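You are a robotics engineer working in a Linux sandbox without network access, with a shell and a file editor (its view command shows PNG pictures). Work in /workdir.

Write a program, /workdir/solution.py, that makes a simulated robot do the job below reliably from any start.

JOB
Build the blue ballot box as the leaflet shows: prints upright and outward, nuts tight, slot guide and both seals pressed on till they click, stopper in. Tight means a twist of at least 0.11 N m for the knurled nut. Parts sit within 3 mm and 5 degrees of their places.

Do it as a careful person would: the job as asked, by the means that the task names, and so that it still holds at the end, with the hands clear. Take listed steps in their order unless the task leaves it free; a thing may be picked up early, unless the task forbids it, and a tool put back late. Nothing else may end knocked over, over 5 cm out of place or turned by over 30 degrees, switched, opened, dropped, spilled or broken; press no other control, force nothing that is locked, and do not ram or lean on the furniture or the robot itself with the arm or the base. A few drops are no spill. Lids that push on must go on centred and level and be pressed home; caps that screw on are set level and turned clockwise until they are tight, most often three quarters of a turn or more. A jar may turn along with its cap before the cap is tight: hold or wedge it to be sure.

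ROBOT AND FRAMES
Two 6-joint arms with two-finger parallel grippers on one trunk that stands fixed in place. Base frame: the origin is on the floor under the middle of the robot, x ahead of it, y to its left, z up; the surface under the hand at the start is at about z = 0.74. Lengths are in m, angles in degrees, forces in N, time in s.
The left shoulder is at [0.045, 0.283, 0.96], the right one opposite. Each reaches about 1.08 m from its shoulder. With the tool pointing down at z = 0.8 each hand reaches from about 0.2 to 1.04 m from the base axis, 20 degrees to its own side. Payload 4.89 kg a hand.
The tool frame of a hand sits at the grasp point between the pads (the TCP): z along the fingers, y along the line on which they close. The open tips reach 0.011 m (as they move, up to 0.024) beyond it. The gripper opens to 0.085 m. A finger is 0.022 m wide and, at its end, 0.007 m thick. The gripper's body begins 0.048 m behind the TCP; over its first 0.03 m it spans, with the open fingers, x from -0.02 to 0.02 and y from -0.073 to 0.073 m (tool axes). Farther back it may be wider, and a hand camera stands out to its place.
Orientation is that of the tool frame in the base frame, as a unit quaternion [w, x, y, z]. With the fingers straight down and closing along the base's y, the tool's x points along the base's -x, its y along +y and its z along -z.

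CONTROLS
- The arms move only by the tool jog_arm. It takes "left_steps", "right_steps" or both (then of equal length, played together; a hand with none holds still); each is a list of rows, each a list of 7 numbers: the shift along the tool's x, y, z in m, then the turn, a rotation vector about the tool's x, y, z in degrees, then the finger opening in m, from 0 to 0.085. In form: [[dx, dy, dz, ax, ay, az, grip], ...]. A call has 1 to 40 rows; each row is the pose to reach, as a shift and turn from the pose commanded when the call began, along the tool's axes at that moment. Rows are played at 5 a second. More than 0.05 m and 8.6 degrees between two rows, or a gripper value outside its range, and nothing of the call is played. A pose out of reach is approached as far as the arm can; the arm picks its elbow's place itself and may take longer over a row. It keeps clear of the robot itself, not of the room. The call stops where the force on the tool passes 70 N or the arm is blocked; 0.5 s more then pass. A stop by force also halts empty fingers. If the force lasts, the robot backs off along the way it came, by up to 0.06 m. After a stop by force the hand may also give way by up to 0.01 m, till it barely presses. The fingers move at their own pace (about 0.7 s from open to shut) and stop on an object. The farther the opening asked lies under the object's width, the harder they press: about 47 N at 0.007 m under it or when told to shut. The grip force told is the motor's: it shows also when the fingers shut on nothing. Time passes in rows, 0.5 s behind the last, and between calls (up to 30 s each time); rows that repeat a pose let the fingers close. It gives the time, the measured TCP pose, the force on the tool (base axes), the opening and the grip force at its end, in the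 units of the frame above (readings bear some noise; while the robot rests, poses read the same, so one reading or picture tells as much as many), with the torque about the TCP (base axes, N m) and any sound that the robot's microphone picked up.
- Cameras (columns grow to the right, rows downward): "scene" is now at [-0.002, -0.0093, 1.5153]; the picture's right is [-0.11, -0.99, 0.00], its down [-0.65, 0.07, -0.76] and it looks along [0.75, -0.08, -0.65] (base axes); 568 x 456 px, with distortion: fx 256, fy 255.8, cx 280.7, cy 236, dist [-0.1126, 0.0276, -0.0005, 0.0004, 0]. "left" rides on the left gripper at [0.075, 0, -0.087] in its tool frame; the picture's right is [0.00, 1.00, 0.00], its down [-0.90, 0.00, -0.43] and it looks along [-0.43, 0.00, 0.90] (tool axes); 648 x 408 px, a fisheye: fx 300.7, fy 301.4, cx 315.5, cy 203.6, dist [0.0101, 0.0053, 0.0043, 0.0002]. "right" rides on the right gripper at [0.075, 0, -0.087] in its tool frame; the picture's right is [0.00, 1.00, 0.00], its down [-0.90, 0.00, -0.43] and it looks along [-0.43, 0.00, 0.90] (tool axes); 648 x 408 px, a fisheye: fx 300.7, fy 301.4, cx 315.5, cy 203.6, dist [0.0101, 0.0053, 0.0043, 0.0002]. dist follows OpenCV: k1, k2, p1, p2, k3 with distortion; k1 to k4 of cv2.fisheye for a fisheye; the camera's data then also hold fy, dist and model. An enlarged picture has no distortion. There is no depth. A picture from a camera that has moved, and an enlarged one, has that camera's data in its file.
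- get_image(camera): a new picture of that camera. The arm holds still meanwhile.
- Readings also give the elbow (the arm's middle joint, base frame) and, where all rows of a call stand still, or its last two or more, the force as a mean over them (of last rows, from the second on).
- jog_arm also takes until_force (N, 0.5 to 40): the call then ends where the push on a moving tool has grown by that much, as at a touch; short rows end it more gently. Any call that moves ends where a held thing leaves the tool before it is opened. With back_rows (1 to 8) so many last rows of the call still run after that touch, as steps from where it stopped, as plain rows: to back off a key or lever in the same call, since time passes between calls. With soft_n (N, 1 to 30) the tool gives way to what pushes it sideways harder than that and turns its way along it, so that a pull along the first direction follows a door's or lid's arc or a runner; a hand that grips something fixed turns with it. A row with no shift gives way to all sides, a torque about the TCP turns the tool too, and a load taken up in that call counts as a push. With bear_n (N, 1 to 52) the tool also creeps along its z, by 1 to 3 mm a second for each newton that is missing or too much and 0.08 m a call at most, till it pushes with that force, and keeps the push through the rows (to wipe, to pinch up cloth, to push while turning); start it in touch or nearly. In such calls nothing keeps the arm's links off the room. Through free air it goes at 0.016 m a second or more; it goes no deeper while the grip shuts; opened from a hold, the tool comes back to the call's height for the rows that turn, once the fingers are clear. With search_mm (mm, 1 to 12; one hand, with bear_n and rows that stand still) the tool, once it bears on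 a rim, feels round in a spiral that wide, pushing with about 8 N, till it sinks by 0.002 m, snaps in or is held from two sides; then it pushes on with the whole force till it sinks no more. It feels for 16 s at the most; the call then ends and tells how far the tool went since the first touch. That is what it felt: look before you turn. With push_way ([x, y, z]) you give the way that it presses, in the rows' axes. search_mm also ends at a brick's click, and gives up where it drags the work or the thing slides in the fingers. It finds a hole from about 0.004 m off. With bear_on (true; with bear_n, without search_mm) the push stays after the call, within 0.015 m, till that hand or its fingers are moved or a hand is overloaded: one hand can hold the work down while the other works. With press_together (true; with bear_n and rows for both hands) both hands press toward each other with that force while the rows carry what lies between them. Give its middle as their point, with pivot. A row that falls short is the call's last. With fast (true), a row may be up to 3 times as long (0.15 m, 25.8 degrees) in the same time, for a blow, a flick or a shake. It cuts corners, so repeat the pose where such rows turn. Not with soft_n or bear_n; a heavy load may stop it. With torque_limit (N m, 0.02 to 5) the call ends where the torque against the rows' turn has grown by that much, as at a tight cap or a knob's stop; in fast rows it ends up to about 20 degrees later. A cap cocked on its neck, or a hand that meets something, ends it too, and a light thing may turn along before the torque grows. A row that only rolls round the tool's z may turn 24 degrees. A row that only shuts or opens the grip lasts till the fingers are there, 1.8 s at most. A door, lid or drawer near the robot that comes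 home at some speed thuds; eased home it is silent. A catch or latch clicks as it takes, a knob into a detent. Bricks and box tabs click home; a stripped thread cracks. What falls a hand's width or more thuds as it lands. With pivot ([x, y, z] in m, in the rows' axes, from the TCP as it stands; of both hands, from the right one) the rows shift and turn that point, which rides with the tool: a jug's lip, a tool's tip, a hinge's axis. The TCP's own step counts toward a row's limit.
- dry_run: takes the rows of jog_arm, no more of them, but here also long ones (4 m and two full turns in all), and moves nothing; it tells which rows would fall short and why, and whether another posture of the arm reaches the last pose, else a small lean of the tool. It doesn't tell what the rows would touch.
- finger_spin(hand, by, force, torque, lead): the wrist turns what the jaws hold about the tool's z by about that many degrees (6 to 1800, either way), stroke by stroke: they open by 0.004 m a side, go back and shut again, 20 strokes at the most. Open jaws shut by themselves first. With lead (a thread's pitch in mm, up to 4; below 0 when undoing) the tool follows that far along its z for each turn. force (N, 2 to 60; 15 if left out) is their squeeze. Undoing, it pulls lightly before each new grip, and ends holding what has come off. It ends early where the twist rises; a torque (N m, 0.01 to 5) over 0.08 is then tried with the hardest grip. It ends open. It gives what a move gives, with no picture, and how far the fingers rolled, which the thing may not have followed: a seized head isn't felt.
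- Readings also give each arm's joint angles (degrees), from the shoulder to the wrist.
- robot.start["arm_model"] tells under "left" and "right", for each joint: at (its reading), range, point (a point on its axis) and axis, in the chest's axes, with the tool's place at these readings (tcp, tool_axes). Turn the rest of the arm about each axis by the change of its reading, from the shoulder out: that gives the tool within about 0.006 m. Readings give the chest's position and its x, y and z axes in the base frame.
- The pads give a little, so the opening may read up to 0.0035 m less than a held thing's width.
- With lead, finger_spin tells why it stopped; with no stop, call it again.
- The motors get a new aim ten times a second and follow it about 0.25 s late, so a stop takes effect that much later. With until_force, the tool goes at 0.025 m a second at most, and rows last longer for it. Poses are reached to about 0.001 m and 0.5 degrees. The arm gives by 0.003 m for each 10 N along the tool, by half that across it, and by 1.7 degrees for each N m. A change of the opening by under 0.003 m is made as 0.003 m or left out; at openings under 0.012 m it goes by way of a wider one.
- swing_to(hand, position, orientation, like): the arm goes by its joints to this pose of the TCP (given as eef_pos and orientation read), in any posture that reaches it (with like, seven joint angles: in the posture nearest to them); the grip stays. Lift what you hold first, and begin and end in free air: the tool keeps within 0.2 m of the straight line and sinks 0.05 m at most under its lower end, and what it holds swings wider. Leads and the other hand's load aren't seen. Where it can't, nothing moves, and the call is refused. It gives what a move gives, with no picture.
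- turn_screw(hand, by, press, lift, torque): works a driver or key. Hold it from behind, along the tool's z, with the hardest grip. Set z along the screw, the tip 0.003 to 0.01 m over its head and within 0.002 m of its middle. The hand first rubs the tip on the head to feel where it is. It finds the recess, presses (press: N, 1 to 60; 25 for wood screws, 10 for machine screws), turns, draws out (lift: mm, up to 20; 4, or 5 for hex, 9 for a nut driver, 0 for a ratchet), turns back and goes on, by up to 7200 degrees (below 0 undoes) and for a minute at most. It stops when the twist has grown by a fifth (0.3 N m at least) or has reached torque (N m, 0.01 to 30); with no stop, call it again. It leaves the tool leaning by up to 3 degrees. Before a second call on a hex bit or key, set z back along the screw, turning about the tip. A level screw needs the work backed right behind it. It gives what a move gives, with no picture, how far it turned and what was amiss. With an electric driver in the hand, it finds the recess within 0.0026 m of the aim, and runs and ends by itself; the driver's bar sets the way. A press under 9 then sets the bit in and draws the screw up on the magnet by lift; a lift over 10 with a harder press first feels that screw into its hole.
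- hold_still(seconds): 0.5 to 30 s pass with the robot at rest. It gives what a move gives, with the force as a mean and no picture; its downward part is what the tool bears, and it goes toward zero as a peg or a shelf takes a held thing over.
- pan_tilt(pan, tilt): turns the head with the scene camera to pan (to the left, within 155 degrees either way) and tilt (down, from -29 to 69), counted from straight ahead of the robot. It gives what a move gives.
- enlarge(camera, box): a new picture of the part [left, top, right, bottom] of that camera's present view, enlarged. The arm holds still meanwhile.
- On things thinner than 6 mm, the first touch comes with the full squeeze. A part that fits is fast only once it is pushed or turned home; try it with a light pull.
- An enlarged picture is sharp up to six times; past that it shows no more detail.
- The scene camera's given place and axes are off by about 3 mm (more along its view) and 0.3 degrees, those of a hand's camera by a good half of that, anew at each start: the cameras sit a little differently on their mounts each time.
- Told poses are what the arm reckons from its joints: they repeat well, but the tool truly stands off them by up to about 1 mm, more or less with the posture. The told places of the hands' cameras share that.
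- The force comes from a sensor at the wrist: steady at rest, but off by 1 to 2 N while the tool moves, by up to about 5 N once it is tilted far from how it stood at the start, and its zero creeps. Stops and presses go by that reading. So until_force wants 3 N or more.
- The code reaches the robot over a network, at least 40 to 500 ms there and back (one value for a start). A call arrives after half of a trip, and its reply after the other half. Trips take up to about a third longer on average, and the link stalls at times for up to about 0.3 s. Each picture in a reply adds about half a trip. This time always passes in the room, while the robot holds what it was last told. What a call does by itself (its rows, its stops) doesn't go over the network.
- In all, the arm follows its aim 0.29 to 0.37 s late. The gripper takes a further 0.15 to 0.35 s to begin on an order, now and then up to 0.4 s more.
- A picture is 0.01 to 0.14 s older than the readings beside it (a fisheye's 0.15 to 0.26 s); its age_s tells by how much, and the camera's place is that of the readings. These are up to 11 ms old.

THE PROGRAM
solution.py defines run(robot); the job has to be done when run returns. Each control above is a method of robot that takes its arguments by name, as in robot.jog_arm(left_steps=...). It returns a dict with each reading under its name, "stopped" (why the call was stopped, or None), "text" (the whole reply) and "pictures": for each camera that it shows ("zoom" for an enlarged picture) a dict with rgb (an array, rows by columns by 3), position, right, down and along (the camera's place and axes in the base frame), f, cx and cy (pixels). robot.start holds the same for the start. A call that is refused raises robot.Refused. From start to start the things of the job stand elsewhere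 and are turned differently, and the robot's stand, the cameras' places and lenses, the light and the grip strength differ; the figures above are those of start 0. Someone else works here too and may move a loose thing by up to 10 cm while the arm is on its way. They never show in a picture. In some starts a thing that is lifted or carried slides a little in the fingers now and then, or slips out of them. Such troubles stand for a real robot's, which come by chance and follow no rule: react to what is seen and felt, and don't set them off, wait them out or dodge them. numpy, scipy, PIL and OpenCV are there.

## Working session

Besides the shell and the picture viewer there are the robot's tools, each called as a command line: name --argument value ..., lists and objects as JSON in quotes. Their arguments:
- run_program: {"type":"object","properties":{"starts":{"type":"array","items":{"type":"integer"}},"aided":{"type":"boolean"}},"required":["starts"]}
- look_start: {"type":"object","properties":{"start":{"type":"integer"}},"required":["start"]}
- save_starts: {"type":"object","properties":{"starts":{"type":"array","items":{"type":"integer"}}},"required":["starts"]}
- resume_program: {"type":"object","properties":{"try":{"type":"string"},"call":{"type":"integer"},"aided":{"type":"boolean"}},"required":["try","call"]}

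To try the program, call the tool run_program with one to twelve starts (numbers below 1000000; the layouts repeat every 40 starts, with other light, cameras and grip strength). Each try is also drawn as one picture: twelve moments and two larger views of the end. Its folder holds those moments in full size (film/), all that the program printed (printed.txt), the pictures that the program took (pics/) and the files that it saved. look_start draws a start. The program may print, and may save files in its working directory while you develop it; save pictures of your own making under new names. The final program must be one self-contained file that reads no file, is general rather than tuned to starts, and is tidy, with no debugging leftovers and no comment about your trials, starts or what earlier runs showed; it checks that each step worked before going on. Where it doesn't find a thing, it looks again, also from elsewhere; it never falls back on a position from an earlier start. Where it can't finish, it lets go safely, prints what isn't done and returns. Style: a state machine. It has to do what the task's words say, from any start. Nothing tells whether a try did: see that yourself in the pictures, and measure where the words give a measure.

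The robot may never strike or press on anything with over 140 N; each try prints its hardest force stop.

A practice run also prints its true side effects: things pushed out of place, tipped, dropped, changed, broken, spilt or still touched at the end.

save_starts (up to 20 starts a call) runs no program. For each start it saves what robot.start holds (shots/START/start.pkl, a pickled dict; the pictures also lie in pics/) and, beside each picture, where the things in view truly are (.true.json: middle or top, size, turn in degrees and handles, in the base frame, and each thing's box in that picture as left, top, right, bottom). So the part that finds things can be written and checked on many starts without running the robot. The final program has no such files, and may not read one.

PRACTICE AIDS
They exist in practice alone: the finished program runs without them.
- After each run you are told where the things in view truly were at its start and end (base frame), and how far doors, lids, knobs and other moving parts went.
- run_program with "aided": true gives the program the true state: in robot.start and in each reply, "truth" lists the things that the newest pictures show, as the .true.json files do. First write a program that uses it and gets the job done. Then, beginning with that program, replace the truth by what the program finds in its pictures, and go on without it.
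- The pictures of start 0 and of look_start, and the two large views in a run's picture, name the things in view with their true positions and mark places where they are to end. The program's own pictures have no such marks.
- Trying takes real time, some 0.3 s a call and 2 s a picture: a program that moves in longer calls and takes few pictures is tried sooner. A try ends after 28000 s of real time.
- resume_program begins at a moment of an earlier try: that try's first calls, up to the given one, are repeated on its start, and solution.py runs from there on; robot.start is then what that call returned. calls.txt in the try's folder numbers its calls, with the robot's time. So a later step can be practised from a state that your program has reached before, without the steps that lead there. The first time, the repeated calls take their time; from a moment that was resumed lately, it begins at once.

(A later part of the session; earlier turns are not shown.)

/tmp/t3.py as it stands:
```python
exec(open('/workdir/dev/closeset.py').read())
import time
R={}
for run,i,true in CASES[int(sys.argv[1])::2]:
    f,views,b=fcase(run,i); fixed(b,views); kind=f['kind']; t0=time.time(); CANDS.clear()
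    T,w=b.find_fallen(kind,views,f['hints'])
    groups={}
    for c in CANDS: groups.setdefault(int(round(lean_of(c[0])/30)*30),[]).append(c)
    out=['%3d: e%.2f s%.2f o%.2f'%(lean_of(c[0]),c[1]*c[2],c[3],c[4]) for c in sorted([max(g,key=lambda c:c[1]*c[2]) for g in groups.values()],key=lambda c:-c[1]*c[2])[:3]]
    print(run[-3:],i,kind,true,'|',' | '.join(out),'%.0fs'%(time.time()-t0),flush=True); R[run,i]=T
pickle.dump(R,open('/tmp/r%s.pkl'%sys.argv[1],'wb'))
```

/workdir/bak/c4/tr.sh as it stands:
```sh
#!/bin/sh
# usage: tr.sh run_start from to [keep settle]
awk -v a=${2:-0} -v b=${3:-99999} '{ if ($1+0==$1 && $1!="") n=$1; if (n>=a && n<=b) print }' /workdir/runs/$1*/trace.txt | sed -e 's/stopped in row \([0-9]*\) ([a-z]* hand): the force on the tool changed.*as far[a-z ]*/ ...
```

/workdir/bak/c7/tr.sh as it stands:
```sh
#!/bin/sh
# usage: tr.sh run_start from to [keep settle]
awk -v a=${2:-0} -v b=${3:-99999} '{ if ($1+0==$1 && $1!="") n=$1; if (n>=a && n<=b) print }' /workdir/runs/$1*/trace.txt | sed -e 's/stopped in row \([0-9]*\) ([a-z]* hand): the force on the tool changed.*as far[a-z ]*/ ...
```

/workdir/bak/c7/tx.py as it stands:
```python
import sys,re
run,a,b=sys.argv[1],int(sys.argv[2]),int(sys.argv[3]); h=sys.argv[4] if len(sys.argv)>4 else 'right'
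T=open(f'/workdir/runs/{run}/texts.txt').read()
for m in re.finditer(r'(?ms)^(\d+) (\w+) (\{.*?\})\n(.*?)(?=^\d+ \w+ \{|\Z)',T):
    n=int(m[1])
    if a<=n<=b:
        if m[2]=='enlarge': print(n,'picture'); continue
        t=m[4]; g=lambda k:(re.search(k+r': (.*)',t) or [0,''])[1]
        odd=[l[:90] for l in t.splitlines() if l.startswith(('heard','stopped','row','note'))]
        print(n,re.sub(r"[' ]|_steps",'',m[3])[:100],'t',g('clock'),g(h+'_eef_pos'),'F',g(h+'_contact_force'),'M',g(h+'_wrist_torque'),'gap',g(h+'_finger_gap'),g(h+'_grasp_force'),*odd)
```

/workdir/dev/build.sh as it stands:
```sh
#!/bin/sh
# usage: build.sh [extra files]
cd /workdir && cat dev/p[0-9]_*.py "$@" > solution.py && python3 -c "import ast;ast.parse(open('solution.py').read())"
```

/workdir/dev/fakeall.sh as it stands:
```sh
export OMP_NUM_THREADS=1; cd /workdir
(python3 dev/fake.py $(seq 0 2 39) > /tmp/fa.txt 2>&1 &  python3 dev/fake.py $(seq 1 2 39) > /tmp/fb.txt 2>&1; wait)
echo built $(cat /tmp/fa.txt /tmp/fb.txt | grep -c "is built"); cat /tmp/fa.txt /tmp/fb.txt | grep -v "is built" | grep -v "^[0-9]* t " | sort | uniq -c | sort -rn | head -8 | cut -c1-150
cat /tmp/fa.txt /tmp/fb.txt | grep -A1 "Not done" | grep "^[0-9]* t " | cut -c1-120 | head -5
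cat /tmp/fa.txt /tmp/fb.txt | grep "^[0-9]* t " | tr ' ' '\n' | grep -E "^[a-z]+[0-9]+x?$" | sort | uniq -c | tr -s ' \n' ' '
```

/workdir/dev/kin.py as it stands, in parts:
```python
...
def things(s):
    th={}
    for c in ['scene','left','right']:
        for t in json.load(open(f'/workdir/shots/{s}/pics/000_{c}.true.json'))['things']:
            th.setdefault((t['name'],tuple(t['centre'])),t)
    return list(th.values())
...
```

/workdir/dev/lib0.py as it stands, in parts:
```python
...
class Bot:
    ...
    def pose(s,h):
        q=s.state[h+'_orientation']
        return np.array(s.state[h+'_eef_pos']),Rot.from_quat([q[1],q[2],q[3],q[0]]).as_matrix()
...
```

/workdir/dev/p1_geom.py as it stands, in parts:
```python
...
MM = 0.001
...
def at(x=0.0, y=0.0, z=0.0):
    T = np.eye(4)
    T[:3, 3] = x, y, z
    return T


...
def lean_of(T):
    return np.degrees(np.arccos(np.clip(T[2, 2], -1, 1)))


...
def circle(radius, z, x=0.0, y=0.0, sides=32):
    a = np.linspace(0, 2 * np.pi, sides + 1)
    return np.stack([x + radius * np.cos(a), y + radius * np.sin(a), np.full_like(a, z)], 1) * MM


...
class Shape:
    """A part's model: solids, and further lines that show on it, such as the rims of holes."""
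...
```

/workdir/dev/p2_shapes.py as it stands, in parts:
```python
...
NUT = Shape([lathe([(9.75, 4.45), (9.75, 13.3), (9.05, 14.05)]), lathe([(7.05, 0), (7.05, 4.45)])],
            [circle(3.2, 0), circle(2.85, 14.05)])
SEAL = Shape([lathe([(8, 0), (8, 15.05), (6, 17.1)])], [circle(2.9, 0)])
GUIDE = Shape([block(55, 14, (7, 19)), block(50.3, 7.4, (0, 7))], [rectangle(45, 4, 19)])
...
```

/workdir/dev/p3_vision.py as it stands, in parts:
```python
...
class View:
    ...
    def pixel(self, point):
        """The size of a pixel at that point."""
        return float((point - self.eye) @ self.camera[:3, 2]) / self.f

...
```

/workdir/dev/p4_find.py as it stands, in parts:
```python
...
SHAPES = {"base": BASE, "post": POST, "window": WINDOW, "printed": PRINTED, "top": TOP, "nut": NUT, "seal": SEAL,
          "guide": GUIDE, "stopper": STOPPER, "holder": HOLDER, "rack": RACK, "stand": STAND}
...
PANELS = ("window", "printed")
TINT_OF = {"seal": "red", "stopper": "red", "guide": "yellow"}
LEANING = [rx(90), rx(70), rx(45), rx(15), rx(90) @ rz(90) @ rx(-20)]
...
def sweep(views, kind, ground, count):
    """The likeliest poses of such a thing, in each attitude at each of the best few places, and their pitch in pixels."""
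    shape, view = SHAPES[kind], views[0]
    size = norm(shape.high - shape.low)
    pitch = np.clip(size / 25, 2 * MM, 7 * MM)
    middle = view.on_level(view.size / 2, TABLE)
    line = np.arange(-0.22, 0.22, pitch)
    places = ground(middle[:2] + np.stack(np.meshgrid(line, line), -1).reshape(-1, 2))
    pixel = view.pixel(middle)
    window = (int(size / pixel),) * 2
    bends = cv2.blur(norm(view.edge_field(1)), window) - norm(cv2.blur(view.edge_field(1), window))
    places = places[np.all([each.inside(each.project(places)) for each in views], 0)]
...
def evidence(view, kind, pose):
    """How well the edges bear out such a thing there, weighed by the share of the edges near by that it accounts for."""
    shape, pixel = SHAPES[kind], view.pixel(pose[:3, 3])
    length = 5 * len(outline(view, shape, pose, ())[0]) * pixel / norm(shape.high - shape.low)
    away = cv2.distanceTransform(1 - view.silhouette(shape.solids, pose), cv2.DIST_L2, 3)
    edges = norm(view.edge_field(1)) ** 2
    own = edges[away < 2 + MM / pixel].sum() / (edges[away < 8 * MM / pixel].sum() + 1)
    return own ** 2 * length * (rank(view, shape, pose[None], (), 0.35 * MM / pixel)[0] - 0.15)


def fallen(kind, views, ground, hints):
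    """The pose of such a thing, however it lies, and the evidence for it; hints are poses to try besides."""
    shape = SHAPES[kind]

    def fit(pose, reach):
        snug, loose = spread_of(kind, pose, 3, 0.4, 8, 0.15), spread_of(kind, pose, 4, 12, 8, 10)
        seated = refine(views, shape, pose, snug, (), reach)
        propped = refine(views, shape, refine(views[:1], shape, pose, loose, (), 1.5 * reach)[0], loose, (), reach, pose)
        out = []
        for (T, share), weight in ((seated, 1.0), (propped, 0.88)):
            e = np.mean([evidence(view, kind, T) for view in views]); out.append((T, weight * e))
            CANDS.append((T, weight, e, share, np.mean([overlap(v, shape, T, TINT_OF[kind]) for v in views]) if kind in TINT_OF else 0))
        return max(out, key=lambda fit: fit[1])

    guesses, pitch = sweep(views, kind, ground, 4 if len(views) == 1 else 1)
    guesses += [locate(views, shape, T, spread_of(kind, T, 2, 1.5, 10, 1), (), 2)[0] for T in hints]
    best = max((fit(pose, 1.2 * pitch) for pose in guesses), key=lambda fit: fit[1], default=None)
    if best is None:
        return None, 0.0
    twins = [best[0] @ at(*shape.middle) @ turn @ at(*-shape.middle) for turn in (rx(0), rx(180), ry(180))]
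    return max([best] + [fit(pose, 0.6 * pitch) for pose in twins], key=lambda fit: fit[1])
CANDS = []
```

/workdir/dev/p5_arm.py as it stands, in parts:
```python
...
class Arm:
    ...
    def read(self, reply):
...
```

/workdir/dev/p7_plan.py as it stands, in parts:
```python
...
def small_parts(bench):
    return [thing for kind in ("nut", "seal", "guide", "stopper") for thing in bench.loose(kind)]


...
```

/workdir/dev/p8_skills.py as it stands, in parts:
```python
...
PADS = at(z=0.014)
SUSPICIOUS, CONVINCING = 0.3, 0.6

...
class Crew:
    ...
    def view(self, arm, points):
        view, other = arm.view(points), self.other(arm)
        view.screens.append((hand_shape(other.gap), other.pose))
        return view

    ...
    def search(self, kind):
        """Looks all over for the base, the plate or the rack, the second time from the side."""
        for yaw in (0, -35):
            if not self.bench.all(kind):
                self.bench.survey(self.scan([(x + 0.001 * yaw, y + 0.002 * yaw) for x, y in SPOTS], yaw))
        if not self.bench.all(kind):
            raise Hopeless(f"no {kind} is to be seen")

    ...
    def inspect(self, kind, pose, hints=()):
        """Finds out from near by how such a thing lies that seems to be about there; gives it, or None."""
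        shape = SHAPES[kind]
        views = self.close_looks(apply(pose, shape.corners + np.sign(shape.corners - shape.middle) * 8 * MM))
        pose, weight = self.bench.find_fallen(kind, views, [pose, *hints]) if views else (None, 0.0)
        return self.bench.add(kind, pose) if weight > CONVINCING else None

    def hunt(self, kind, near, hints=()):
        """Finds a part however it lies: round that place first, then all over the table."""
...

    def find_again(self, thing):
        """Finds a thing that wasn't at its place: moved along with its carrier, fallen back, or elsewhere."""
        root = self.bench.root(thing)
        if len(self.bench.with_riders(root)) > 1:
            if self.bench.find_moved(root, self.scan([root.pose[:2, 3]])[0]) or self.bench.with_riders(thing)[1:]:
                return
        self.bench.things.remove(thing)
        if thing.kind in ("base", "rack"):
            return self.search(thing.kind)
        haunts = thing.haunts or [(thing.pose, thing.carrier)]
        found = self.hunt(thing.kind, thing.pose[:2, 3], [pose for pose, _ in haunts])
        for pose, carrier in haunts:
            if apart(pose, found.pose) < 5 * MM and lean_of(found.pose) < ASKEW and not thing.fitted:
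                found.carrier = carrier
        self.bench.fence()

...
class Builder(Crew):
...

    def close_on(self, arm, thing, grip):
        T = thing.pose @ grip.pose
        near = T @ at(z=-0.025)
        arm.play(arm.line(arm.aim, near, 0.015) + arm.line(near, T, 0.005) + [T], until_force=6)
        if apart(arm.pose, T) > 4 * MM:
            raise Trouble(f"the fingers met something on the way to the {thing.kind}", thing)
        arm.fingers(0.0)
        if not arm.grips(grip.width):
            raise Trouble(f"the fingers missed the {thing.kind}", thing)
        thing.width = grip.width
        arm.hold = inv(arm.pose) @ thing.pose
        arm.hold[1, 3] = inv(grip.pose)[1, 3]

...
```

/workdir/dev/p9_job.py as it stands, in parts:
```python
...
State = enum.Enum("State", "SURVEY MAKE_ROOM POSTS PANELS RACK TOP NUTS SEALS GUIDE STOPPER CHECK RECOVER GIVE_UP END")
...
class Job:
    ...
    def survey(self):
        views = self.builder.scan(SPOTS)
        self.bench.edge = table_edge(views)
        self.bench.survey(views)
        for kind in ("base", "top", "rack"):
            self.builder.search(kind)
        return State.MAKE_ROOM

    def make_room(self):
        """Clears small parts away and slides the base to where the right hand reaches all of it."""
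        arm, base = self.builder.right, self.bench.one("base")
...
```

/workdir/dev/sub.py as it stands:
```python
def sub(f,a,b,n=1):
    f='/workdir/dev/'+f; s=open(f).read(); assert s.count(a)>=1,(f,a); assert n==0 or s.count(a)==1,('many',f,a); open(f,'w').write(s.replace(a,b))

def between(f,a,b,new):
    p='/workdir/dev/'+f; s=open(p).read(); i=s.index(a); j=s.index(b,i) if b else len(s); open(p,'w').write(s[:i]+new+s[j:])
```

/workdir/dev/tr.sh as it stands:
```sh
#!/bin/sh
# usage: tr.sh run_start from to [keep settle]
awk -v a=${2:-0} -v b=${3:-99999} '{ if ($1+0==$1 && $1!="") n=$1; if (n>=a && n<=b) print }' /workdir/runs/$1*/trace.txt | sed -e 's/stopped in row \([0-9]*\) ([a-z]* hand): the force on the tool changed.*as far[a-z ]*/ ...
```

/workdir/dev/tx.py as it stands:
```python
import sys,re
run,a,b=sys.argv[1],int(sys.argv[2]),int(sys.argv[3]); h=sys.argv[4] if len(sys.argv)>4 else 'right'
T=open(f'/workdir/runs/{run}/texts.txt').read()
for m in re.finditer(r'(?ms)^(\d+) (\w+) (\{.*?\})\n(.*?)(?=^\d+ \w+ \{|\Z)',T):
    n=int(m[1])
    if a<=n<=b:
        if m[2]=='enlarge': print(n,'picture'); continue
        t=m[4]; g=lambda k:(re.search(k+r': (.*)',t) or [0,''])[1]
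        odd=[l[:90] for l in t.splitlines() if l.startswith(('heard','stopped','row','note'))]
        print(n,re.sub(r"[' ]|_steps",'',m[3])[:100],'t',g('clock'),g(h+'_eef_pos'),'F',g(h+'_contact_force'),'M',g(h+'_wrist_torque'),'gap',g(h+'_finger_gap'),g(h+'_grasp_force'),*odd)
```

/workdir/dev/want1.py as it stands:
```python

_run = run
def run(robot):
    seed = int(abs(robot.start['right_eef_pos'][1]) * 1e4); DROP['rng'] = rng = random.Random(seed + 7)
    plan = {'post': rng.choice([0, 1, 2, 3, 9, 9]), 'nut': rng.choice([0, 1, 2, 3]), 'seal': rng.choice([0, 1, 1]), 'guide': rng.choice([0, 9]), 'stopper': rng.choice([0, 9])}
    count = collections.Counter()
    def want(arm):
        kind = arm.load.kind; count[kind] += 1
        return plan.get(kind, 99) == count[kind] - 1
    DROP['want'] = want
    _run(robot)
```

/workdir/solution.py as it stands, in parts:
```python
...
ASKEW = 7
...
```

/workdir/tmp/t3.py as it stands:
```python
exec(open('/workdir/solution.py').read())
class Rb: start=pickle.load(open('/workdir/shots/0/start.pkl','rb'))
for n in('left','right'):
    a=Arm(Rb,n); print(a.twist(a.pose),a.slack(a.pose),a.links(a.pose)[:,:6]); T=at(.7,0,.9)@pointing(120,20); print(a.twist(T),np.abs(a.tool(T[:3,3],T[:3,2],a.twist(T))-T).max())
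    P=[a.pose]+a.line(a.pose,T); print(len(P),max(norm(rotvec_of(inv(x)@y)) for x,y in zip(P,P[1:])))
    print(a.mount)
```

View /tmp/m.png

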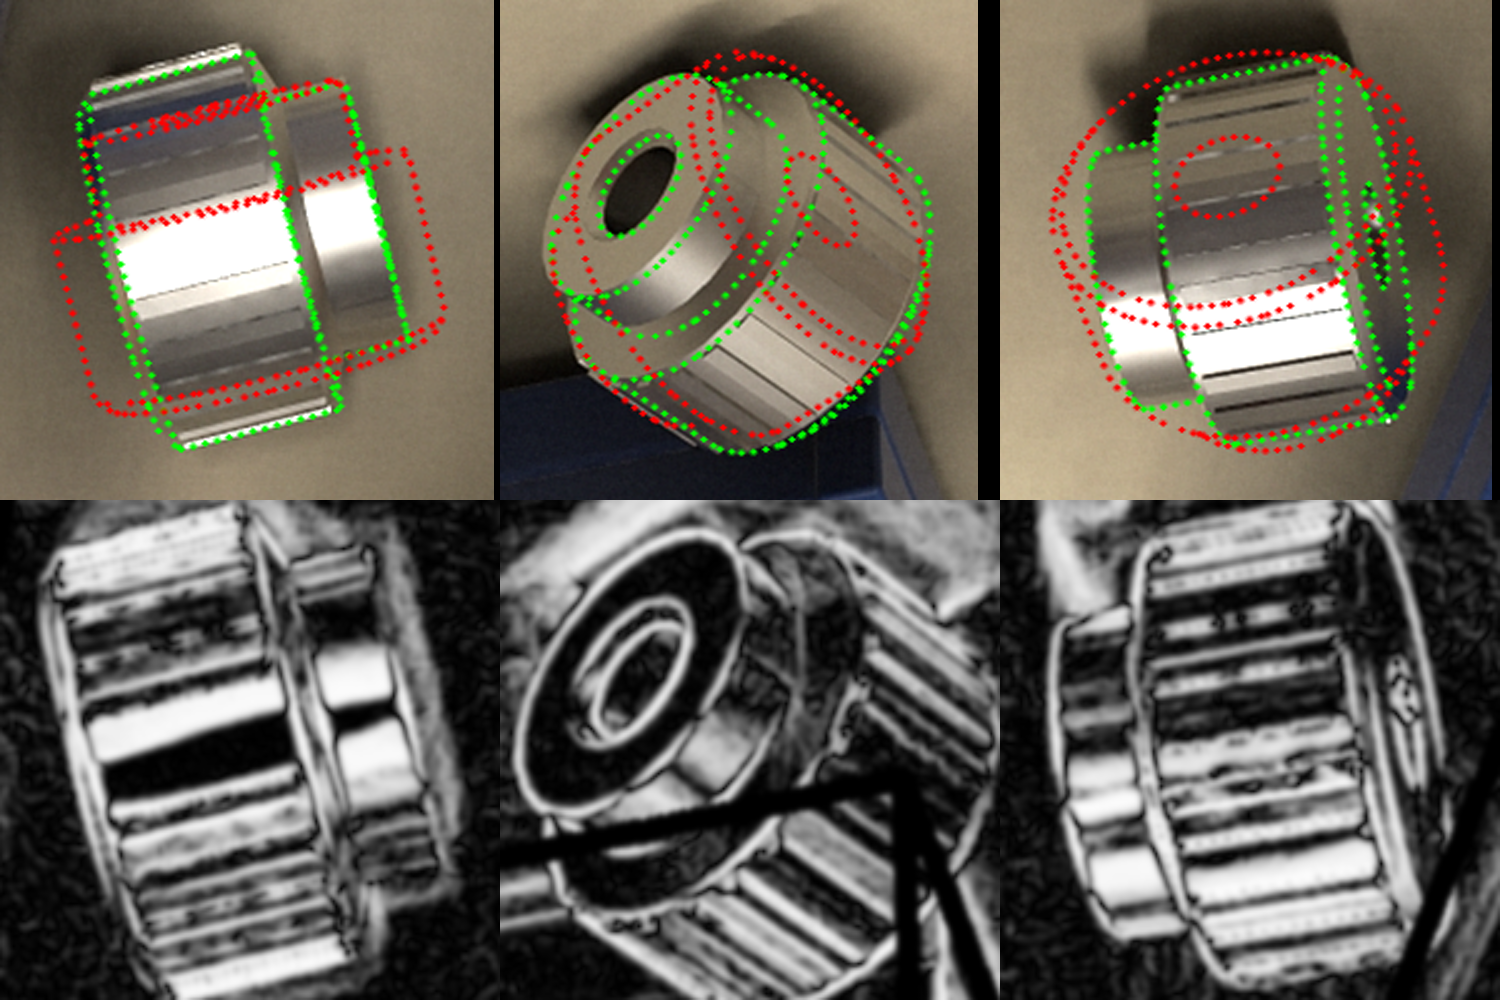

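```bash
cd /workdir && export OMP_NUM_THREADS=1 && python3 - <<'E'
exec(open('/workdir/dev/sub.py').read())
sub('p2_shapes.py', "SEAL = Shape(", "KNURLED = Shape(NUT.solids, NUT.lines + list(np.stack([circle(9.8, z, sides=16)[1:] for z in (5.2, 13)], 1)))\nSEAL = Shape(")
sub('p4_find.py', 'TINT_OF = {', 'LOOKS = {**SHAPES, "nut": KNURLED}\nTINT_OF = {')
sub('p4_find.py', "    shape, view = SHAPES[kind], views[0]\n", "    shape, view = LOOKS[kind], views[0]\n")
sub('p4_find.py', "    shape, pixel = SHAPES[kind], view.pixel(pose[:3, 3])\n", "    shape, pixel = LOOKS[kind], view.pixel(pose[:3, 3])\n")
E
(python3 /tmp/t3.py 0 > /tmp/a.txt 2>&1 & python3 /tmp/t3.py 1 > /tmp/b.txt 2>&1; wait); cat /tmp/a.txt /tmp/b.txt | sort -k3,3 -k4,4 | grep nut; cat dev/ef.sh; sed -n 1,40p dev/ef.py 2>/dev/null
```

```text
101 138 nut 0 |   0: e0.95 s0.53 o0.00 | 179: e0.42 s0.33 o0.00 |  59: e0.04 s0.34 o0.00 5s
101 87 nut 0 |   0: e0.98 s0.63 o0.00 | 179: e0.42 s0.33 o0.00 |  59: e0.06 s0.29 o0.00 6s
t76 64 nut 0 |   0: e0.98 s0.53 o0.00 | 179: e0.42 s0.34 o0.00 |  59: e0.07 s0.30 o0.00 5s
100 111 nut 90 |  90: e0.83 s0.58 o0.00 |   0: e0.11 s0.35 o0.00 | 164: e-0.00 s0.32 o0.00 6s
100 115 nut None |  88: e-0.00 s0.26 o0.00 | 179: e-0.06 s0.35 o0.00 |  59: e-0.18 s0.27 o0.00 5s
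100 122 nut None |  90: e-0.08 s0.33 o0.00 |   0: e-0.08 s0.37 o0.00 |  62: e-0.10 s0.32 o0.00 6s
100 141 nut None | 134: e-0.07 s0.43 o0.00 |  45: e-0.08 s0.39 o0.00 |  91: e-0.13 s0.30 o0.00 2s
101 131 nut None |   1: e-0.03 s0.28 o0.00 |  64: e-0.03 s0.45 o0.00 |  85: e-0.04 s0.25 o0.00 2s
101 134 nut None |  63: e-0.06 s0.44 o0.00 |  89: e-0.08 s0.21 o0.00 | 173: e-0.12 s0.25 o0.00 3s
#!/bin/sh
cd /workdir; export OMP_NUM_THREADS=1
python3 dev/evalfall.py $1 $2 0 > /tmp/e0.txt 2>&1 &  python3 dev/evalfall.py $1 $2 1 > /tmp/e1.txt 2>&1; wait
sort /tmp/e0.txt /tmp/e1.txt -k2,2 -k1,1 > /tmp/e.txt
python3 - <<'X'
exec(open('/workdir/dev/lv.py').read())
o=sorted(sum([pickle.load(open('/tmp/ef%d.pkl'%k,'rb')) for k in (0,1)],[]),key=lambda x:x[:2])
tile([x[2] for x in o],10,labels=[x[1] for x in o])
X
```

```bash
cd /workdir && export OMP_NUM_THREADS=1 && python3 - <<'E'
exec(open('/workdir/dev/sub.py').read())
between('p4_find.py', "        out = []\n", "    guesses, pitch = sweep(views", '''        return max(((T, weight * share * np.mean([evidence(view, kind, T) for view in views]))
                    for (T, share), weight in ((seated, 1.0), (propped, 0.85))), key=lambda fit: fit[1])

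''')
sub('p4_find.py', "CANDS = []\n", "")
sub('p8_skills.py', "SUSPICIOUS, CONVINCING = 0.3, 0.6", "SUSPICIOUS, CONVINCING = 0.15, 0.22")
E
dev/tr.sh 026_start100 24 58 | grep -v "^ [a-z]" | cut -c1-150; echo; dev/tr.sh 026_start100 118 175 xxx | cut -c1-130 | head -40; echo; dev/tr.sh 026_start76 528 533 | cut -c1-150;  python3 dev/tx.py 026_start76 531 532 | cut -c1-200
```

```text
 24 29.4 survey -> edge 0.590 missing []
 24 29.4 search base
 24 29.4 search top
 24 29.4 search rack
 24 29.4 == MAKE_ROOM wall 208 cpu 48
 24 29.4 slide base [-60. 24. 0.] [0. 0. 0.]
 24 29.4 take right base at 0.8033 -0.0975 0.7400 yaw 174.67 lean 0.00 tilt 4
 27 65.8 see v12 base [0.86] [1.6 -1. -0.1] [0. -0. 0.]
 29 72.4 take -> gap 0.0040
 30 73.7 ! right row 4 (right hand): touch [-2.1 -1.1 5.5] z 0.7805 gap 0.0
 34 79.1 see v13 base [0.86] [2.2 -1.1 -0.1] [0. -0. -0.8]
 34 79.1 TROUBLE the base didn't slide all the way | slide < make_room < step
 34 79.1 == RECOVER wall 246 cpu 51
 34 79.1 == MAKE_ROOM wall 246 cpu 52
 34 79.1 slide base [-48. 12. 0.] [0. 0. -5.]
 34 79.1 take right base at 0.8018 -0.0977 0.7400 yaw 173.67 lean 0.00 tilt 5
 36 83.4 see v14 base [0.9] [0.1 0.3 -0.1] [0.1 -0. -0.1]
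 38 90.1 take -> gap 0.0040
 39 91.5 ! right row 5 (right hand): the held thing left the tool [1.3 -1.3 1.9] z 0.7805 gap 0.0
 42 94.9 see v15 base [0.48, 0.89] [16. -3.8 0. ] [0.1 -0. 2.6]
 42 94.9 TROUBLE the base has been moved | update < slide < make_room < step
 42 94.9 == RECOVER wall 265 cpu 56
 42 94.9 == MAKE_ROOM wall 265 cpu 56
 42 94.9 slide base [-48. 12. 0.] [0. 0. -5.]
 42 94.9 take right base at 0.7988 -0.0960 0.7400 yaw 174.53 lean 0.00 tilt 5
 44 100.7 see v16 base [0.88] [-0.5 0.7 -0.1] [0.1 -0. 0.3]
 46 107.3 take -> gap 0.0040
 47 109.4 ! right row 5 (right hand): the held thing left the tool [1.4 -0.8 1.8] z 0.7804 gap 0.0
 50 112.8 see v17 base [0.59, 0.82] [13.3 -4.1 -0. ] [0. 0. -0.3]
 50 112.8 TROUBLE the base has been moved | update < slide < make_room < step
 50 112.8 == RECOVER wall 287 cpu 61
 50 112.8 == MAKE_ROOM wall 287 cpu 61
 50 112.8 slide base [-36. 0. 0.] [0. 0. -5.]
 50 112.8 take right base at 0.7910 -0.0943 0.7400 yaw 172.12 lean 0.00 tilt 5
 52 117.7 see v18 base [0.88] [0. 0.1 -0.1] [0. -0. -0.1]
 54 124.5 take -> gap 0.0040
 58 130.1 see v19 base [0.88] [1.7 -0.6 -0. ] [0. -0. -0.3]
 58 130.1 slide -> [3. -1.3 0. ] [0. 0. -0.6]
 58 130.1 == MAKE_ROOM wall 307 cpu 64
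 58 130.1 == POSTS wall 307 cpu 64
 58 130.1 take right post at 0.7088 0.0640 0.7497 yaw -3.15 lean 0.03 tilt 0

 118 273.7 ! right row 8 (right hand): touch [0.5 -0.2 0.6] z 0.9879 gap 0.022
 123 279.4 settle -> [-0.5 -0.1 -0.3] [0.3 -0.1 0.1]
 124 281.7 ! right row 8 (right hand): touch [0.9 0. 0.3] z 0.9879 gap 0.022
 126 284.1 settle -> [0.2 0.2 0. ] [-0.1 -0.1 -0.3]
 127 286.3 ! right row 8 (right hand): touch [0.4 -0.3 0.5] z 0.9878 gap 0.022
 131 290.9 settle -> [0.3 0.3 -0.5] [-0.1 0.4 0.2]
 132 293.1 ! right row 8 (right hand): touch [0.6 -0.3 0.3] z 0.9883 gap 0.022
 134 295.5 settle -> [0. -0. -0.3] [0.4 -0.2 0.2]
 135 297.7 ! right row 8 (right hand): touch [0. -0.3 1. ] z 0.9881 gap 0.022
 137 300.2 settle -> [-0.1 -0.2 -0.5] [-0.1 -0.1 -0.3]
 138 302.4 ! right row 8 (right hand): touch [0.3 -0.3 0.4] z 0.9878 gap 0.022
 142 307.1 settle -> [0.5 0.3 -0.1] [-0.2 -0.1 0.2]
 143 309.3 ! right row 8 (right hand): touch [0.4 -0.4 0.2] z 0.9879 gap 0.022
 147 313.9 settle -> [0. 0.3 -0.1] [0.5 0.4 0.2]
 148 316.2 ! right row 9 (right hand): touch [0.4 -0.3 0.5] z 0.9881 gap 0.022
 150 318.6 settle -> [0.4 -0.2 0.3] [-0.1 -0.1 -0.3]
 151 320.9 ! right row 8 (right hand): touch [0.4 -0.3 0.3] z 0.9877 gap 0.022
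 152 322.2 TROUBLE the post doesn't find its opening | insert < fit < fit_next < step
 152 322.2 == RECOVER wall 592 cpu 90
 152 322.2 == POSTS wall 592 cpu 90
 154 324.4 see v35 base [0.72, 0.73] [3.8 -1.2 -0.1] [0.1 0.1 -0. ]
 156 328.1 see v36 other [0.91] [-0.1 -0.1 0.1] [0.4 -0.1 0.1]
 158 332.8 settle -> [-0.2 0.1 -0.6] [-0.2 0. 0.3]
 161 343.0 ! right row 10 (right hand): touch [0.6 -0.3 0.8] z 0.8611 gap 0.022
 161 343.0 insert -> [0. -0.6 0.4] [-0.2 0. 0.3] f [0.6 -0.3 0.8]
 164 346.6 see v37 post [0.96] [-0. -0.6 0.3] [0. 0.1 0.4]
 164 346.6 == POSTS wall 638 cpu 96
 164 346.6 == PANELS wall 638 cpu 96
 164 346.6 take left window at 0.8411 0.1126 0.7480 yaw -89.90 lean 0.00 tilt 40
 167 353.7 see v38 window [0.79, 0.86] [0.2 6. -0.2] [-0. -0.1 -0.3]
 169 360.3 take -> gap 0.0032
 173 366.6 see v39 other [0.69, 0.81] [-0.3 -6.5 -0.6] [0.1 0.4 0.4]
 175 371.9 see v40 other [] [-0.3 -0. -0. ] [0. -0.3 -0. ]

 528 1412.6 press_home -> ['heard: snap']
 528 1412.6 == GUIDE wall 2336 cpu 228
 528 1412.6 == STOPPER wall 2336 cpu 228
 528 1412.6 put_aside stopper 0.7146 -0.6171 0.7493 yaw 97.21 lean 87.32
 528 1412.6 take right stopper at 0.7146 -0.6171 0.7493 yaw 97.21 lean 87.32 tilt 45
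 530 1417.8 see v138 stopper [0.74, 0.93] [-5.4 0.9 1.7] [0.5 -5. -0.4]
 532 1426.8 TROUBLE the fingers missed the stopper | close_on < take < lift < put_aside < fetch < fit < fit_next < step
 532 1426.8 == RECOVER wall 2348 cpu 231
531 {right:(10,[0.006,0.0019,0.0667,0.38,-5.0395,0.2119,0.0476]),until_force:6} t 1424.4 [0.6663, -0.6201, 0.765] F [-0.5, -0.2, 1.2] M [0.03, 0.09, 0.02] gap 0.0476 0.1
532 {right:(2,[0.0,0.0,0.0,0.0,0.0,0.0,0.0])} t 1426.8 [0.6664, -0.6201, 0.7648] F [0.3, 0.2, 2.2] M [0.0, 0.28, -0.01] gap 0.0 38.7
```

```bash
cd /workdir && n=$(grep -m1 "window has left" runs/026_start104/trace.txt | awk '{print $1}'); dev/tr.sh 026_start104 $((n-8)) $((n+12)) | cut -c1-170; python3 dev/tx.py 026_start104 $((n-2)) $n | cut -c1-330; dev/tr.sh 026_start101 24 41 | grep -v "^ [a-z]" | cut -c1-150
```

```text
 181 457.8 see v51 other [0.95] [-0.2 -1.1 0. ] [0.1 0. 0.4]
 183 462.5 see v52 other [0.79, 0.79] [1. 0. -0.] [0. -0.1 0. ]
 189 476.3 ! right heard: thud; row 7 (right hand): the held thing left the tool [0. 0.8 0.3] z 1.0463 gap 0.0
 189 476.3 TROUBLE the window has left the fingers | check_load < arrive < travel < _dropping_travel < go < align < fit < fit_next < step
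 189 476.3 == RECOVER wall 763 cpu 147
 192 484.1 find_again window
 192 484.1 hunt window [0.7216 -0.0107]
 194 486.7 fallen window ['v53'] hints 1 1.09 0.7276 0.0129 0.7400 yaw -77.62 lean 15.05 cpu 11.3
 194 486.7 inspect window 0.7276 0.0129 0.7400 yaw -77.62 lean 15.05
 201 514.8 fallen window ['v54', 'v55', 'v56'] hints 1 -0.03 0.7262 -0.0417 0.7896 yaw 75.97 lean 88.92 cpu 5.7
 201 514.8 inspect -> None
 201 514.8 fallen window ['v53'] hints 1 1.69 0.7785 0.0782 0.7365 yaw -172.58 lean 52.14 cpu 11.3
 201 514.8 inspect window 0.7785 0.0782 0.7365 yaw -172.58 lean 52.14
187 {left:(6,[-0.0,0.0,-0.07,0.0,0.0,0.0,0.013])} t 471.8 [0.6621, 0.0469, 1.0346] F [0.3, 0.1, 0.7] M [0.03, 0.05, 0.02] gap 0.0027 39.2
188 {left:(8,[0.1799,-0.0597,-0.1058,-0.0664,0.5319,0.2396,0.013])} t 474.2 [0.662, 0.047, 1.0345] F [0.1, 0.4, 0.2] M [-0.01, 0.01, 0.01] gap 0.0027 39.2
189 {right:(20,[0.1692,-0.1634,0.0488,-0.1119,-0.5002,99.9553,0.0])} t 476.3 [0.7207, -0.0136, 1.0463] F [0.0, 0.8, 0.3] M [-0.06, 0.0, 0.02] gap 0.0 34.7 heard: thud stopped in row 7 (right hand): the held thing left the tool; the commanded pose is now the
 24 35.2 survey -> edge 0.592 missing []
 24 35.2 search base
 24 35.2 search top
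 24 35.2 search rack
 24 35.2 == MAKE_ROOM wall 226 cpu 51
 24 35.2 slide base [-36. 0. 0.] [0. 0. 0.]
 24 35.2 take right base at 0.8322 -0.1467 0.7400 yaw 101.27 lean 0.00 tilt 4
 26 69.5 see v12 base [0.84, 0.84] [-0.4 0.4 -0.3] [-0. 0. -0.1]
 28 78.0 take -> gap 0.0041
 29 80.0 ! right row 6 (right hand): touch [-2.7 -0.2 4.9] z 0.7799 gap 0.0
 33 85.6 see v13 base [0.83, 0.83] [0.1 0.5 -0.3] [-0. 0. 0.]
 33 85.6 TROUBLE the base didn't slide all the way | slide < make_room < step
 33 85.6 == RECOVER wall 266 cpu 57
 33 85.6 == MAKE_ROOM wall 266 cpu 57
 33 85.6 slide base [-24. 0. 0.] [0. 0. 0.]
 33 85.6 take right base at 0.8194 -0.1462 0.7400 yaw 101.28 lean 0.00 tilt 5
 35 91.0 see v14 base [0.84, 0.84] [0.3 0.3 -0.3] [0. 0. -0.]
 37 99.3 take -> gap 0.0041
 38 101.1 ! right row 5 (right hand): the held thing left the tool [0.3 0.3 -0.6] z 0.7772 gap 0.0
 41 104.9 see v15 base [0.61, 0.85] [11.7 -0. -0.3] [-0. 0.1 0. ]
 41 104.9 TROUBLE the base has been moved | update < slide < make_room < step
 41 104.9 == RECOVER wall 288 cpu 63
 41 104.9 == MAKE_ROOM wall 288 cpu 63
 41 104.9 put_aside guide 0.9618 -0.2140 0.7401 yaw 89.72 lean 0.01
 41 104.9 take right guide at 0.9618 -0.2140 0.7401 yaw 89.72 lean 0.01 tilt 30
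```

```bash
cd /workdir && python3 - <<'E'
import glob,re,collections
for f in sorted(glob.glob('runs/02*/trace.txt')+glob.glob('runs/01[5-9]*/trace.txt')):
    L=open(f).read().splitlines(); out=[]
    for i,l in enumerate(L):
        if ' slide base ' in l:
            seg=L[i:i+9]; tilt=next((s.split()[-1] for s in seg if 'take right base' in s),'?'); mv=re.findall(r'-?\d+\.?\d*',l.split('base')[1])
            end=next((s for s in seg[1:] if 'slide ->' in s or 'TROUBLE' in s),''); ev=next((s for s in seg if '!' in s and seg.index(s)<(seg.index(end) if end in seg else 9)),'')
            z=re.search(r'z (\S+)',ev); row=re.search(r'row (\d+)',ev)
            out.append('(%s,%s,%s) t%s %s'%(mv[0][:-1],mv[1][:-1],mv[5][:-1],tilt,'ok' if 'slide ->' in end else 'SLIP r%s z%s'%(row and row[1],z and z[1]) if ev else 'moved'))
    if out: print(f.split('/')[1],'; '.join(out))
E
python3 dev/tx.py 026_start100 28 30 | cut -c1-250;  python3 dev/tx.py 026_start100 37 39 | cut -c1-250; python3 dev/tx.py 026_start100 53 55 | cut -c1-250
```

```text
022_start7 (-96,-48,0) t10 ok
023_start40 (-120,-12,0) t10 ok
023_start44 (-72,-12,0) t10 ok
023_start47 (-96,-48,0) t10 ok
023_start55 (-24,0,0) t10 ok
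023_start66 (-120,-60,10) t10 SLIP r13 z0.7815; (-84,-48,10) t10 SLIP r9 z0.7816; (-72,-24,25) t10 moved; (-72,-36,10) t10 ok
023_start69 (-120,-24,-15) t10 ok
023_start78 (-36,-24,-20) t10 ok
023_start79 (-120,0,-5) t10 ok
024_start81 (-72,-36,0) t4 ok
024_start82 (-48,0,0) t4 SLIP r6 z0.7802; (-24,0,-5) t4 ok
024_start83 (-12,-12,5) t4 SLIP r3 z0.7804; (-12,-12,5) t4 ok
024_start86 (-24,-24,0) t4 ok
024_start89 (-36,-12,0) t4 ok
024_start93 (-24,0,15) t10 ok
024_start94 (-12,0,0) t4 ok
024_start96 (-48,-12,20) t5 ok
024_start98 (-60,-36,0) t5 SLIP r4 z0.7807; (-60,-12,0) t5 SLIP r7 z0.7768; (-48,-12,0) t5 ok
025_start1 (-72,-36,0) t4 ok
025_start13 (-24,0,15) t10 ok
025_start14 (-12,0,0) t5 ok
025_start2 (-48,0,0) t4 SLIP r5 z0.7785; (-36,0,0) t4 ok
025_start3 (-12,-12,5) t4 ok
025_start4 (-72,-12,0) t4 ok
025_start6 (-24,-24,0) t4 SLIP r5 z0.7780; (-24,-12,0) t4 SLIP r5 z0.7778; (-24,0,0) t5 SLIP r5 z0.7783; (-12,0,0) t5 ok
025_start9 (-36,-12,0) t4 ok
026_start100 (-60,24,0) t4 SLIP r4 z0.7805; (-48,12,-5) t5 SLIP r5 z0.7805; (-48,12,-5) t5 SLIP r5 z0.7804; (-36,0,-5) t5 ok
026_start101 (-36,0,0) t4 SLIP r6 z0.7799; (-24,0,0) t5 SLIP r5 z0.7772
026_start102 (-12,0,0) t5 ok
026_start104 (-36,-96,-5) t4 SLIP r5 z0.7807; (-36,-84,-10) t5 ok
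026_start118 (-48,0,-10) t10 ok
28 {right:(9,[0.0017,0.0008,0.0699,-0.0004,-0.0,-0.0045,0.0179]),until_force:6} t 70.9 [0.7691, -0.1743, 0.7769] F [-0.3, -0.4, 0.8] M [0.04, -0.05, -0.01] gap 0.018 0.1
29 {right:(2,[0.0,0.0,0.0,0.0,0.0,0.0,0.0])} t 72.4 [0.769, -0.1745, 0.7783] F [-1.5, -0.7, 3.1] M [0.11, -0.13, -0.01] gap 0.004 47.0
30 {right:(14,[-0.0635,-0.0189,0.004,0.2223,0.0548,-0.1643,0.0]),until_force:25} t 73.7 [0.7632, -0.1723, 0.7805] F [-2.1, -1.1, 5.5] M [0.04, -0.07, -0.03] gap 0.0 40.7 stopped in row 4 (right hand): the force on the tool changed by as much as was a
37 {right:(9,[0.0002,-0.0003,0.07,0.0054,0.0,0.0619,0.0179]),until_force:6} t 88.4 [0.7816, -0.016, 0.7772] F [-0.3, -0.3, 0.7] M [0.04, -0.07, -0.01] gap 0.018 0.1
38 {right:(2,[0.0,0.0,0.0,0.0,0.0,0.0,0.0])} t 90.1 [0.7817, -0.0162, 0.7783] F [-1.1, -1.6, 3.3] M [0.05, -0.07, -0.02] gap 0.004 46.9
39 {right:(10,[-0.0426,-0.0083,0.0022,0.726,0.4053,4.8257,0.0]),until_force:25} t 91.5 [0.7649, -0.0105, 0.7805] F [1.3, -1.3, 1.9] M [0.13, 0.04, -0.03] gap 0.0 40.4 stopped in row 5 (right hand): the held thing left the tool; the commanded pose is 
53 {right:(10,[-0.0001,-0.0002,0.07,0.0054,-0.0,0.0621,0.0179]),until_force:6} t 122.8 [0.752, -0.1679, 0.7765] F [-0.9, -0.4, 0.5] M [0.07, -0.15, -0.01] gap 0.018 0.0
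54 {right:(2,[0.0,0.0,0.0,0.0,0.0,0.0,0.0])} t 124.5 [0.752, -0.168, 0.7765] F [-1.3, -0.4, 0.5] M [0.01, -0.32, 0.07] gap 0.004 46.6
55 {right:(8,[-0.0419,0.0021,0.004,0.0981,0.1844,5.1393,0.0]),until_force:25} t 126.9 [0.7106, -0.1648, 0.776] F [3.0, -0.8, 0.3] M [0.02, -0.3, -0.25] gap 0.004 47.1
```

```bash
cd /workdir && export OMP_NUM_THREADS=1 && python3 - <<'E'
exec(open('/workdir/dev/sub.py').read())
sub('p8_skills.py', """    def close_on(self, arm, thing, grip):
        T = thing.pose @ grip.pose
""", """    def close_on(self, arm, thing, grip):
        \"\"\"Moves in and shuts the fingers; at the base's low rim their tips go right down to its floor.\"\"\"
        T = thing.pose @ grip.pose @ at(z=2 * MM * (thing.kind == "base"))
""")
sub('p8_skills.py', """            self.bench.things.remove(thing)
            self.inspect(thing.kind, thing.pose) or self.hunt(thing.kind, thing.pose[:2, 3])
""", """            self.look_again(thing)
""")
sub('p8_skills.py', """    def find_again(self, thing):
""", """    def look_again(self, thing):
        \"\"\"Makes sure of how a part lies.\"\"\"
        self.bench.things.remove(thing)
        return self.inspect(thing.kind, thing.pose) or self.hunt(thing.kind, thing.pose[:2, 3])

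    def find_again(self, thing):
""")
sub('p9_job.py', """            self.builder.search(kind)
        return State.MAKE_ROOM""", """            self.builder.search(kind)
        for thing in small_parts(self.bench):
            if lean_of(thing.pose) > ASKEW:
                self.builder.look_again(thing)
        return State.MAKE_ROOM""")
E
cat dev/fakedrop.py | head -60; cat dev/fd.sh; sed -n 1,60p dev/fake.py
```

```text
"""Offline check of righting: a part lies at a random place in some attitude."""
import sys; args=sys.argv[1:]; sys.argv=['x']
exec(open('/workdir/dev/fake.py').read().replace("__name__ == '__main__'","False"))
def case(n,kind,att):
    r = Fake(n); job = Job(r); b = job.builder = B(r); b.notes = []; r.arms = dict(left=b.left, right=b.right)
    b.scan(SPOTS); bench = job.bench = b.bench = bench_of(n); bench.edge = float(np.clip(bench.one('holder').pose[0, 3] - 0.11, 0.55, 0.64)); bench.fence()
    rng=np.random.default_rng(n+int(lean_of(att))); base=bench.one('base'); base.pose=base_place(bench,b.right,job.seats)
    for t in small_parts(bench):
        if clearance(t.boxes(),FINISHED.boxes(base.pose))<0.01: bench.things.remove(t)
    for seat in job.seats:
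        if seat.kind==kind or (seat.kind=='nut' and kind!='post'): break
        t=bench.loose(seat.kind)[0]; t.pose=seat.poses(bench)[0]; t.fitted=True; t.carrier=base
    for t in bench.loose(kind): bench.things.remove(t)
    while True:
        c=base.pose[:2,3]+(rng.uniform([-.14,-.05],[.1,.35]) if kind=='post' else rng.uniform([-.17,-.3],[.13,.15]))
        g=bench.ground(c[None])
        if not len(g) or c[0]<bench.edge+0.02: continue
        P=at(*g[0])@at(z=2e-4)@rz(rng.uniform(0,360))@resting(SHAPES[kind],att)
        if clearance(SHAPES[kind].boxes(P),bench.boxes())>0: break
    t=bench.add(kind,P); seat=next(s for s in job.seats if s.kind==kind); t0=time.process_time()
    if kind=='stopper': bench.add('guide',bench.one('top').pose@site(0,-32,-3)); bench.things.remove(bench.one('guide')) if len(bench.all('guide'))>1 else 0
    room=clearance(SHAPES[kind].boxes(P)[:1],FINISHED.boxes(base.pose))
    try: b.fetch(seat); b.align(b.right,seat); res='ok'
    except Trouble as e: res='FAIL '+str(e)
    print(n,kind,round(lean_of(att)),np.round(apply(inv(base.pose),g[0])*1000).astype(int),'x %.2f y %.2f'%tuple(c),res,'cpu',int(time.process_time()-t0),*b.notes,flush=True)
for n in range(int(args[1]),int(args[2])):
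    for kind in args[0].split(','):
        for att in ATTITUDES[kind][1:]+ATTITUDES[kind][:1]*(kind in ROUND):
            if not (kind=='guide' and abs(att[2,0])>0.9): case(n,kind,att)
cd /workdir; export OMP_NUM_THREADS=1
(timeout 550 python3 dev/fakedrop.py $1 $2 $3 > /tmp/a.txt 2>&1 & timeout 550 python3 dev/fakedrop.py $1 $3 $4 > /tmp/b.txt 2>&1; wait); cat /tmp/a.txt /tmp/b.txt | awk '{k=$2" "$3; n[k]++; if ($0 ~ / ok /) o[k]++} END{for (k in n) print k, o[k]+0"/"n[k]}' | sort | tr '\n' ';'; echo; grep -v " ok " /tmp/a.txt /tmp/b.txt | grep -v "stopper 180" | grep -v "guide 47" | cut -c12-130 | head -30
"""Offline check of planning: a kinematic robot, true poses instead of pictures."""
exec(open('/workdir/dev/layouts.py').read())
import re, traceback
class Fake:
    class Refused(Exception): pass
    def __init__(s, n):
        s.start = start_of(n); s.T = {}; s.g = dict(left=.085, right=.085); s.t = 0; s.calls = 0; s.arms = {}
        for h in ('left', 'right'): s.T[h] = Arm(s, h).pose
        s.floor = None; s.width = {}
    def reply(s, stopped=None, text=''):
        r = dict(stopped=stopped, text=text)
        for h in s.T:
            x, y, z, w = Rotation.from_matrix(s.T[h][:3, :3]).as_quat()
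            r.update({h + '_orientation': [w, x, y, z], h + '_eef_pos': s.T[h][:3, 3], h + '_finger_gap': max(s.g[h], s.width.get(h, 0)), h + '_contact_force': [0, 0, 0]})
        return r
    def jog_arm(s, left_steps=None, right_steps=None, until_force=None, torque_limit=None, bear_n=None):
        h, rows = ('left', left_steps) if left_steps else ('right', right_steps); T0 = s.T[h]; a = s.arms[h]; s.calls += 1; s.t += 0.7
        assert 1 <= len(rows) <= 40
        for r in rows:
            T = T0 @ nudge(r[:6]); d = inv(s.T[h]) @ T; rv = rotvec_of(d)
            assert norm(d[:3, 3]) <= 0.05 and (norm(rv) <= 8.6 or (norm(rv[:2]) < 0.01 and abs(rv[2]) <= 24)), (d[:3, 3], rv)
            s.t += max(0.2, norm(d[:3, 3]) / 0.025 if until_force else 0)
            if a.slack(T) < 0 or abs(a.twist(T)) > 175 or abs(a.twist(T) - a.twist(s.T[h])) > 60:
                print('   !! reach', h, round(a.slack(T), 4), round(a.twist(T)), T[:3, 3]); return s.reply(text='hand out of reach')
            if s.floor is not None and until_force and T[2, 3] < s.floor: return s.reply('force')
            if abs(r[6] - s.g[h]) > 0.002: s.t += 0.8
            s.T[h], s.g[h] = T, r[6]
            if r[6] > s.width.get(h, 0) + 0.003: s.width[h] = 0
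        return s.reply('torque' if torque_limit and s.strokes() else None, 'heard: snap' if bear_n else '')
    def strokes(s):
        s.nut.pose = at(z=-0.00072) @ s.nut.pose; return s.nut.pose[2, 3] < 0.8645
    def finger_spin(s, **k): s.t += 18; return s.reply(text='rose to the torque')
class B(Builder):
    def view(s, arm, points):
        s.robot.t += 0.5; return collections.namedtuple('V', 'eye')((arm.pose @ arm.mount)[:3, 3])
    def measure(s, arm, t): s.robot.t += 0.5; return t.pose
    def measure_load(s, *a): pass
    def inspect(s, kind, pose, hints=()):
        s.close_looks(apply(pose, SHAPES[kind].corners)); return s.bench.add(kind, pose)
    def rod_shift(s, *a): return np.eye(4)
    def close_on(s, arm, thing, grip):
        s.robot.width[arm.name] = 0; f = arm.fingers
        def fingers(g): s.robot.width[arm.name] = grip.width; f(g)
        arm.fingers = fingers; Builder.close_on(s, arm, thing, grip); del arm.fingers
        tilt = lean_of(arm.pose @ DOWN)
        if (abs(tilt - 40) > 1 or inv(arm.hold)[0, 3] > 0) and arm.name == 'left' if thing.kind in PANELS else tilt > 11: s.notes.append('%s%d%s' % (thing.kind, round(tilt), 'x' * int(thing.kind in PANELS and inv(arm.hold)[0, 3] > 0)))
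    def insert(s, arm, seat, pose):
        s.robot.floor = (at(z=seat.rest - 0.0005) @ pose @ inv(arm.hold))[2, 3]; Builder.insert(s, arm, seat, pose); s.robot.floor = None
    def set_down(s, arm, pose, blind=False):
        s.notes.append('ASIDE:' + arm.load.kind); s.robot.floor = (pose @ inv(arm.hold))[2, 3]; Builder.set_down(s, arm, pose); s.robot.floor = None
    def screw_down(s, seat): s.robot.nut = seat.part; Builder.screw_down(s, seat)
    def press_home(s, seat):
        s.robot.floor = seat.part.pose[2, 3] + seat.part.shape.high[2] + 0.024 - 0.002 * (seat.kind == 'stopper'); Builder.press_home(s, seat); s.robot.floor = None
    def slide(s, arm, t, goal):
        s.notes.append('SLIDE:%s(%d,%d,%d)' % (t.kind, *np.round((goal - t.pose)[:2, 3] * 1000), round(wrap(yaw_of(goal) - yaw_of(t.pose))))); Builder.slide(s, arm, t, goal)
fit_near = lambda *a: None
print_faces = lambda *a: True
Arm.calibrate = lambda s: None
def trial(n):
    r = Fake(n); job = Job(r); b = job.builder = B(r); b.notes = []; r.arms = dict(left=b.left, right=b.right); t0 = time.process_time()
```

```bash
cd /workdir && sh dev/fakeall.sh 2>&1 | tail -12; dev/build.sh dev/debug.py dev/drops.py dev/want1.py && echo built
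```

```text
built 39
      8 MAKE_ROOM: there is no room for the base within reach
      1 Not done: 4 x post, 2 x window, 2 x printed, 1 x top, 4 x nut, 2 x seal, 1 x guide, 1 x stopper
24 t 36 calls 13 cpu 116
 1 guide30 2 nut15 19 nut20 12 nut30 8 post20 2 post30 1 printed50 8 rack15 6 seal20 3 seal30 1 stopper30 1 stopper45 4 top12 1 top20 1 top24 built
```

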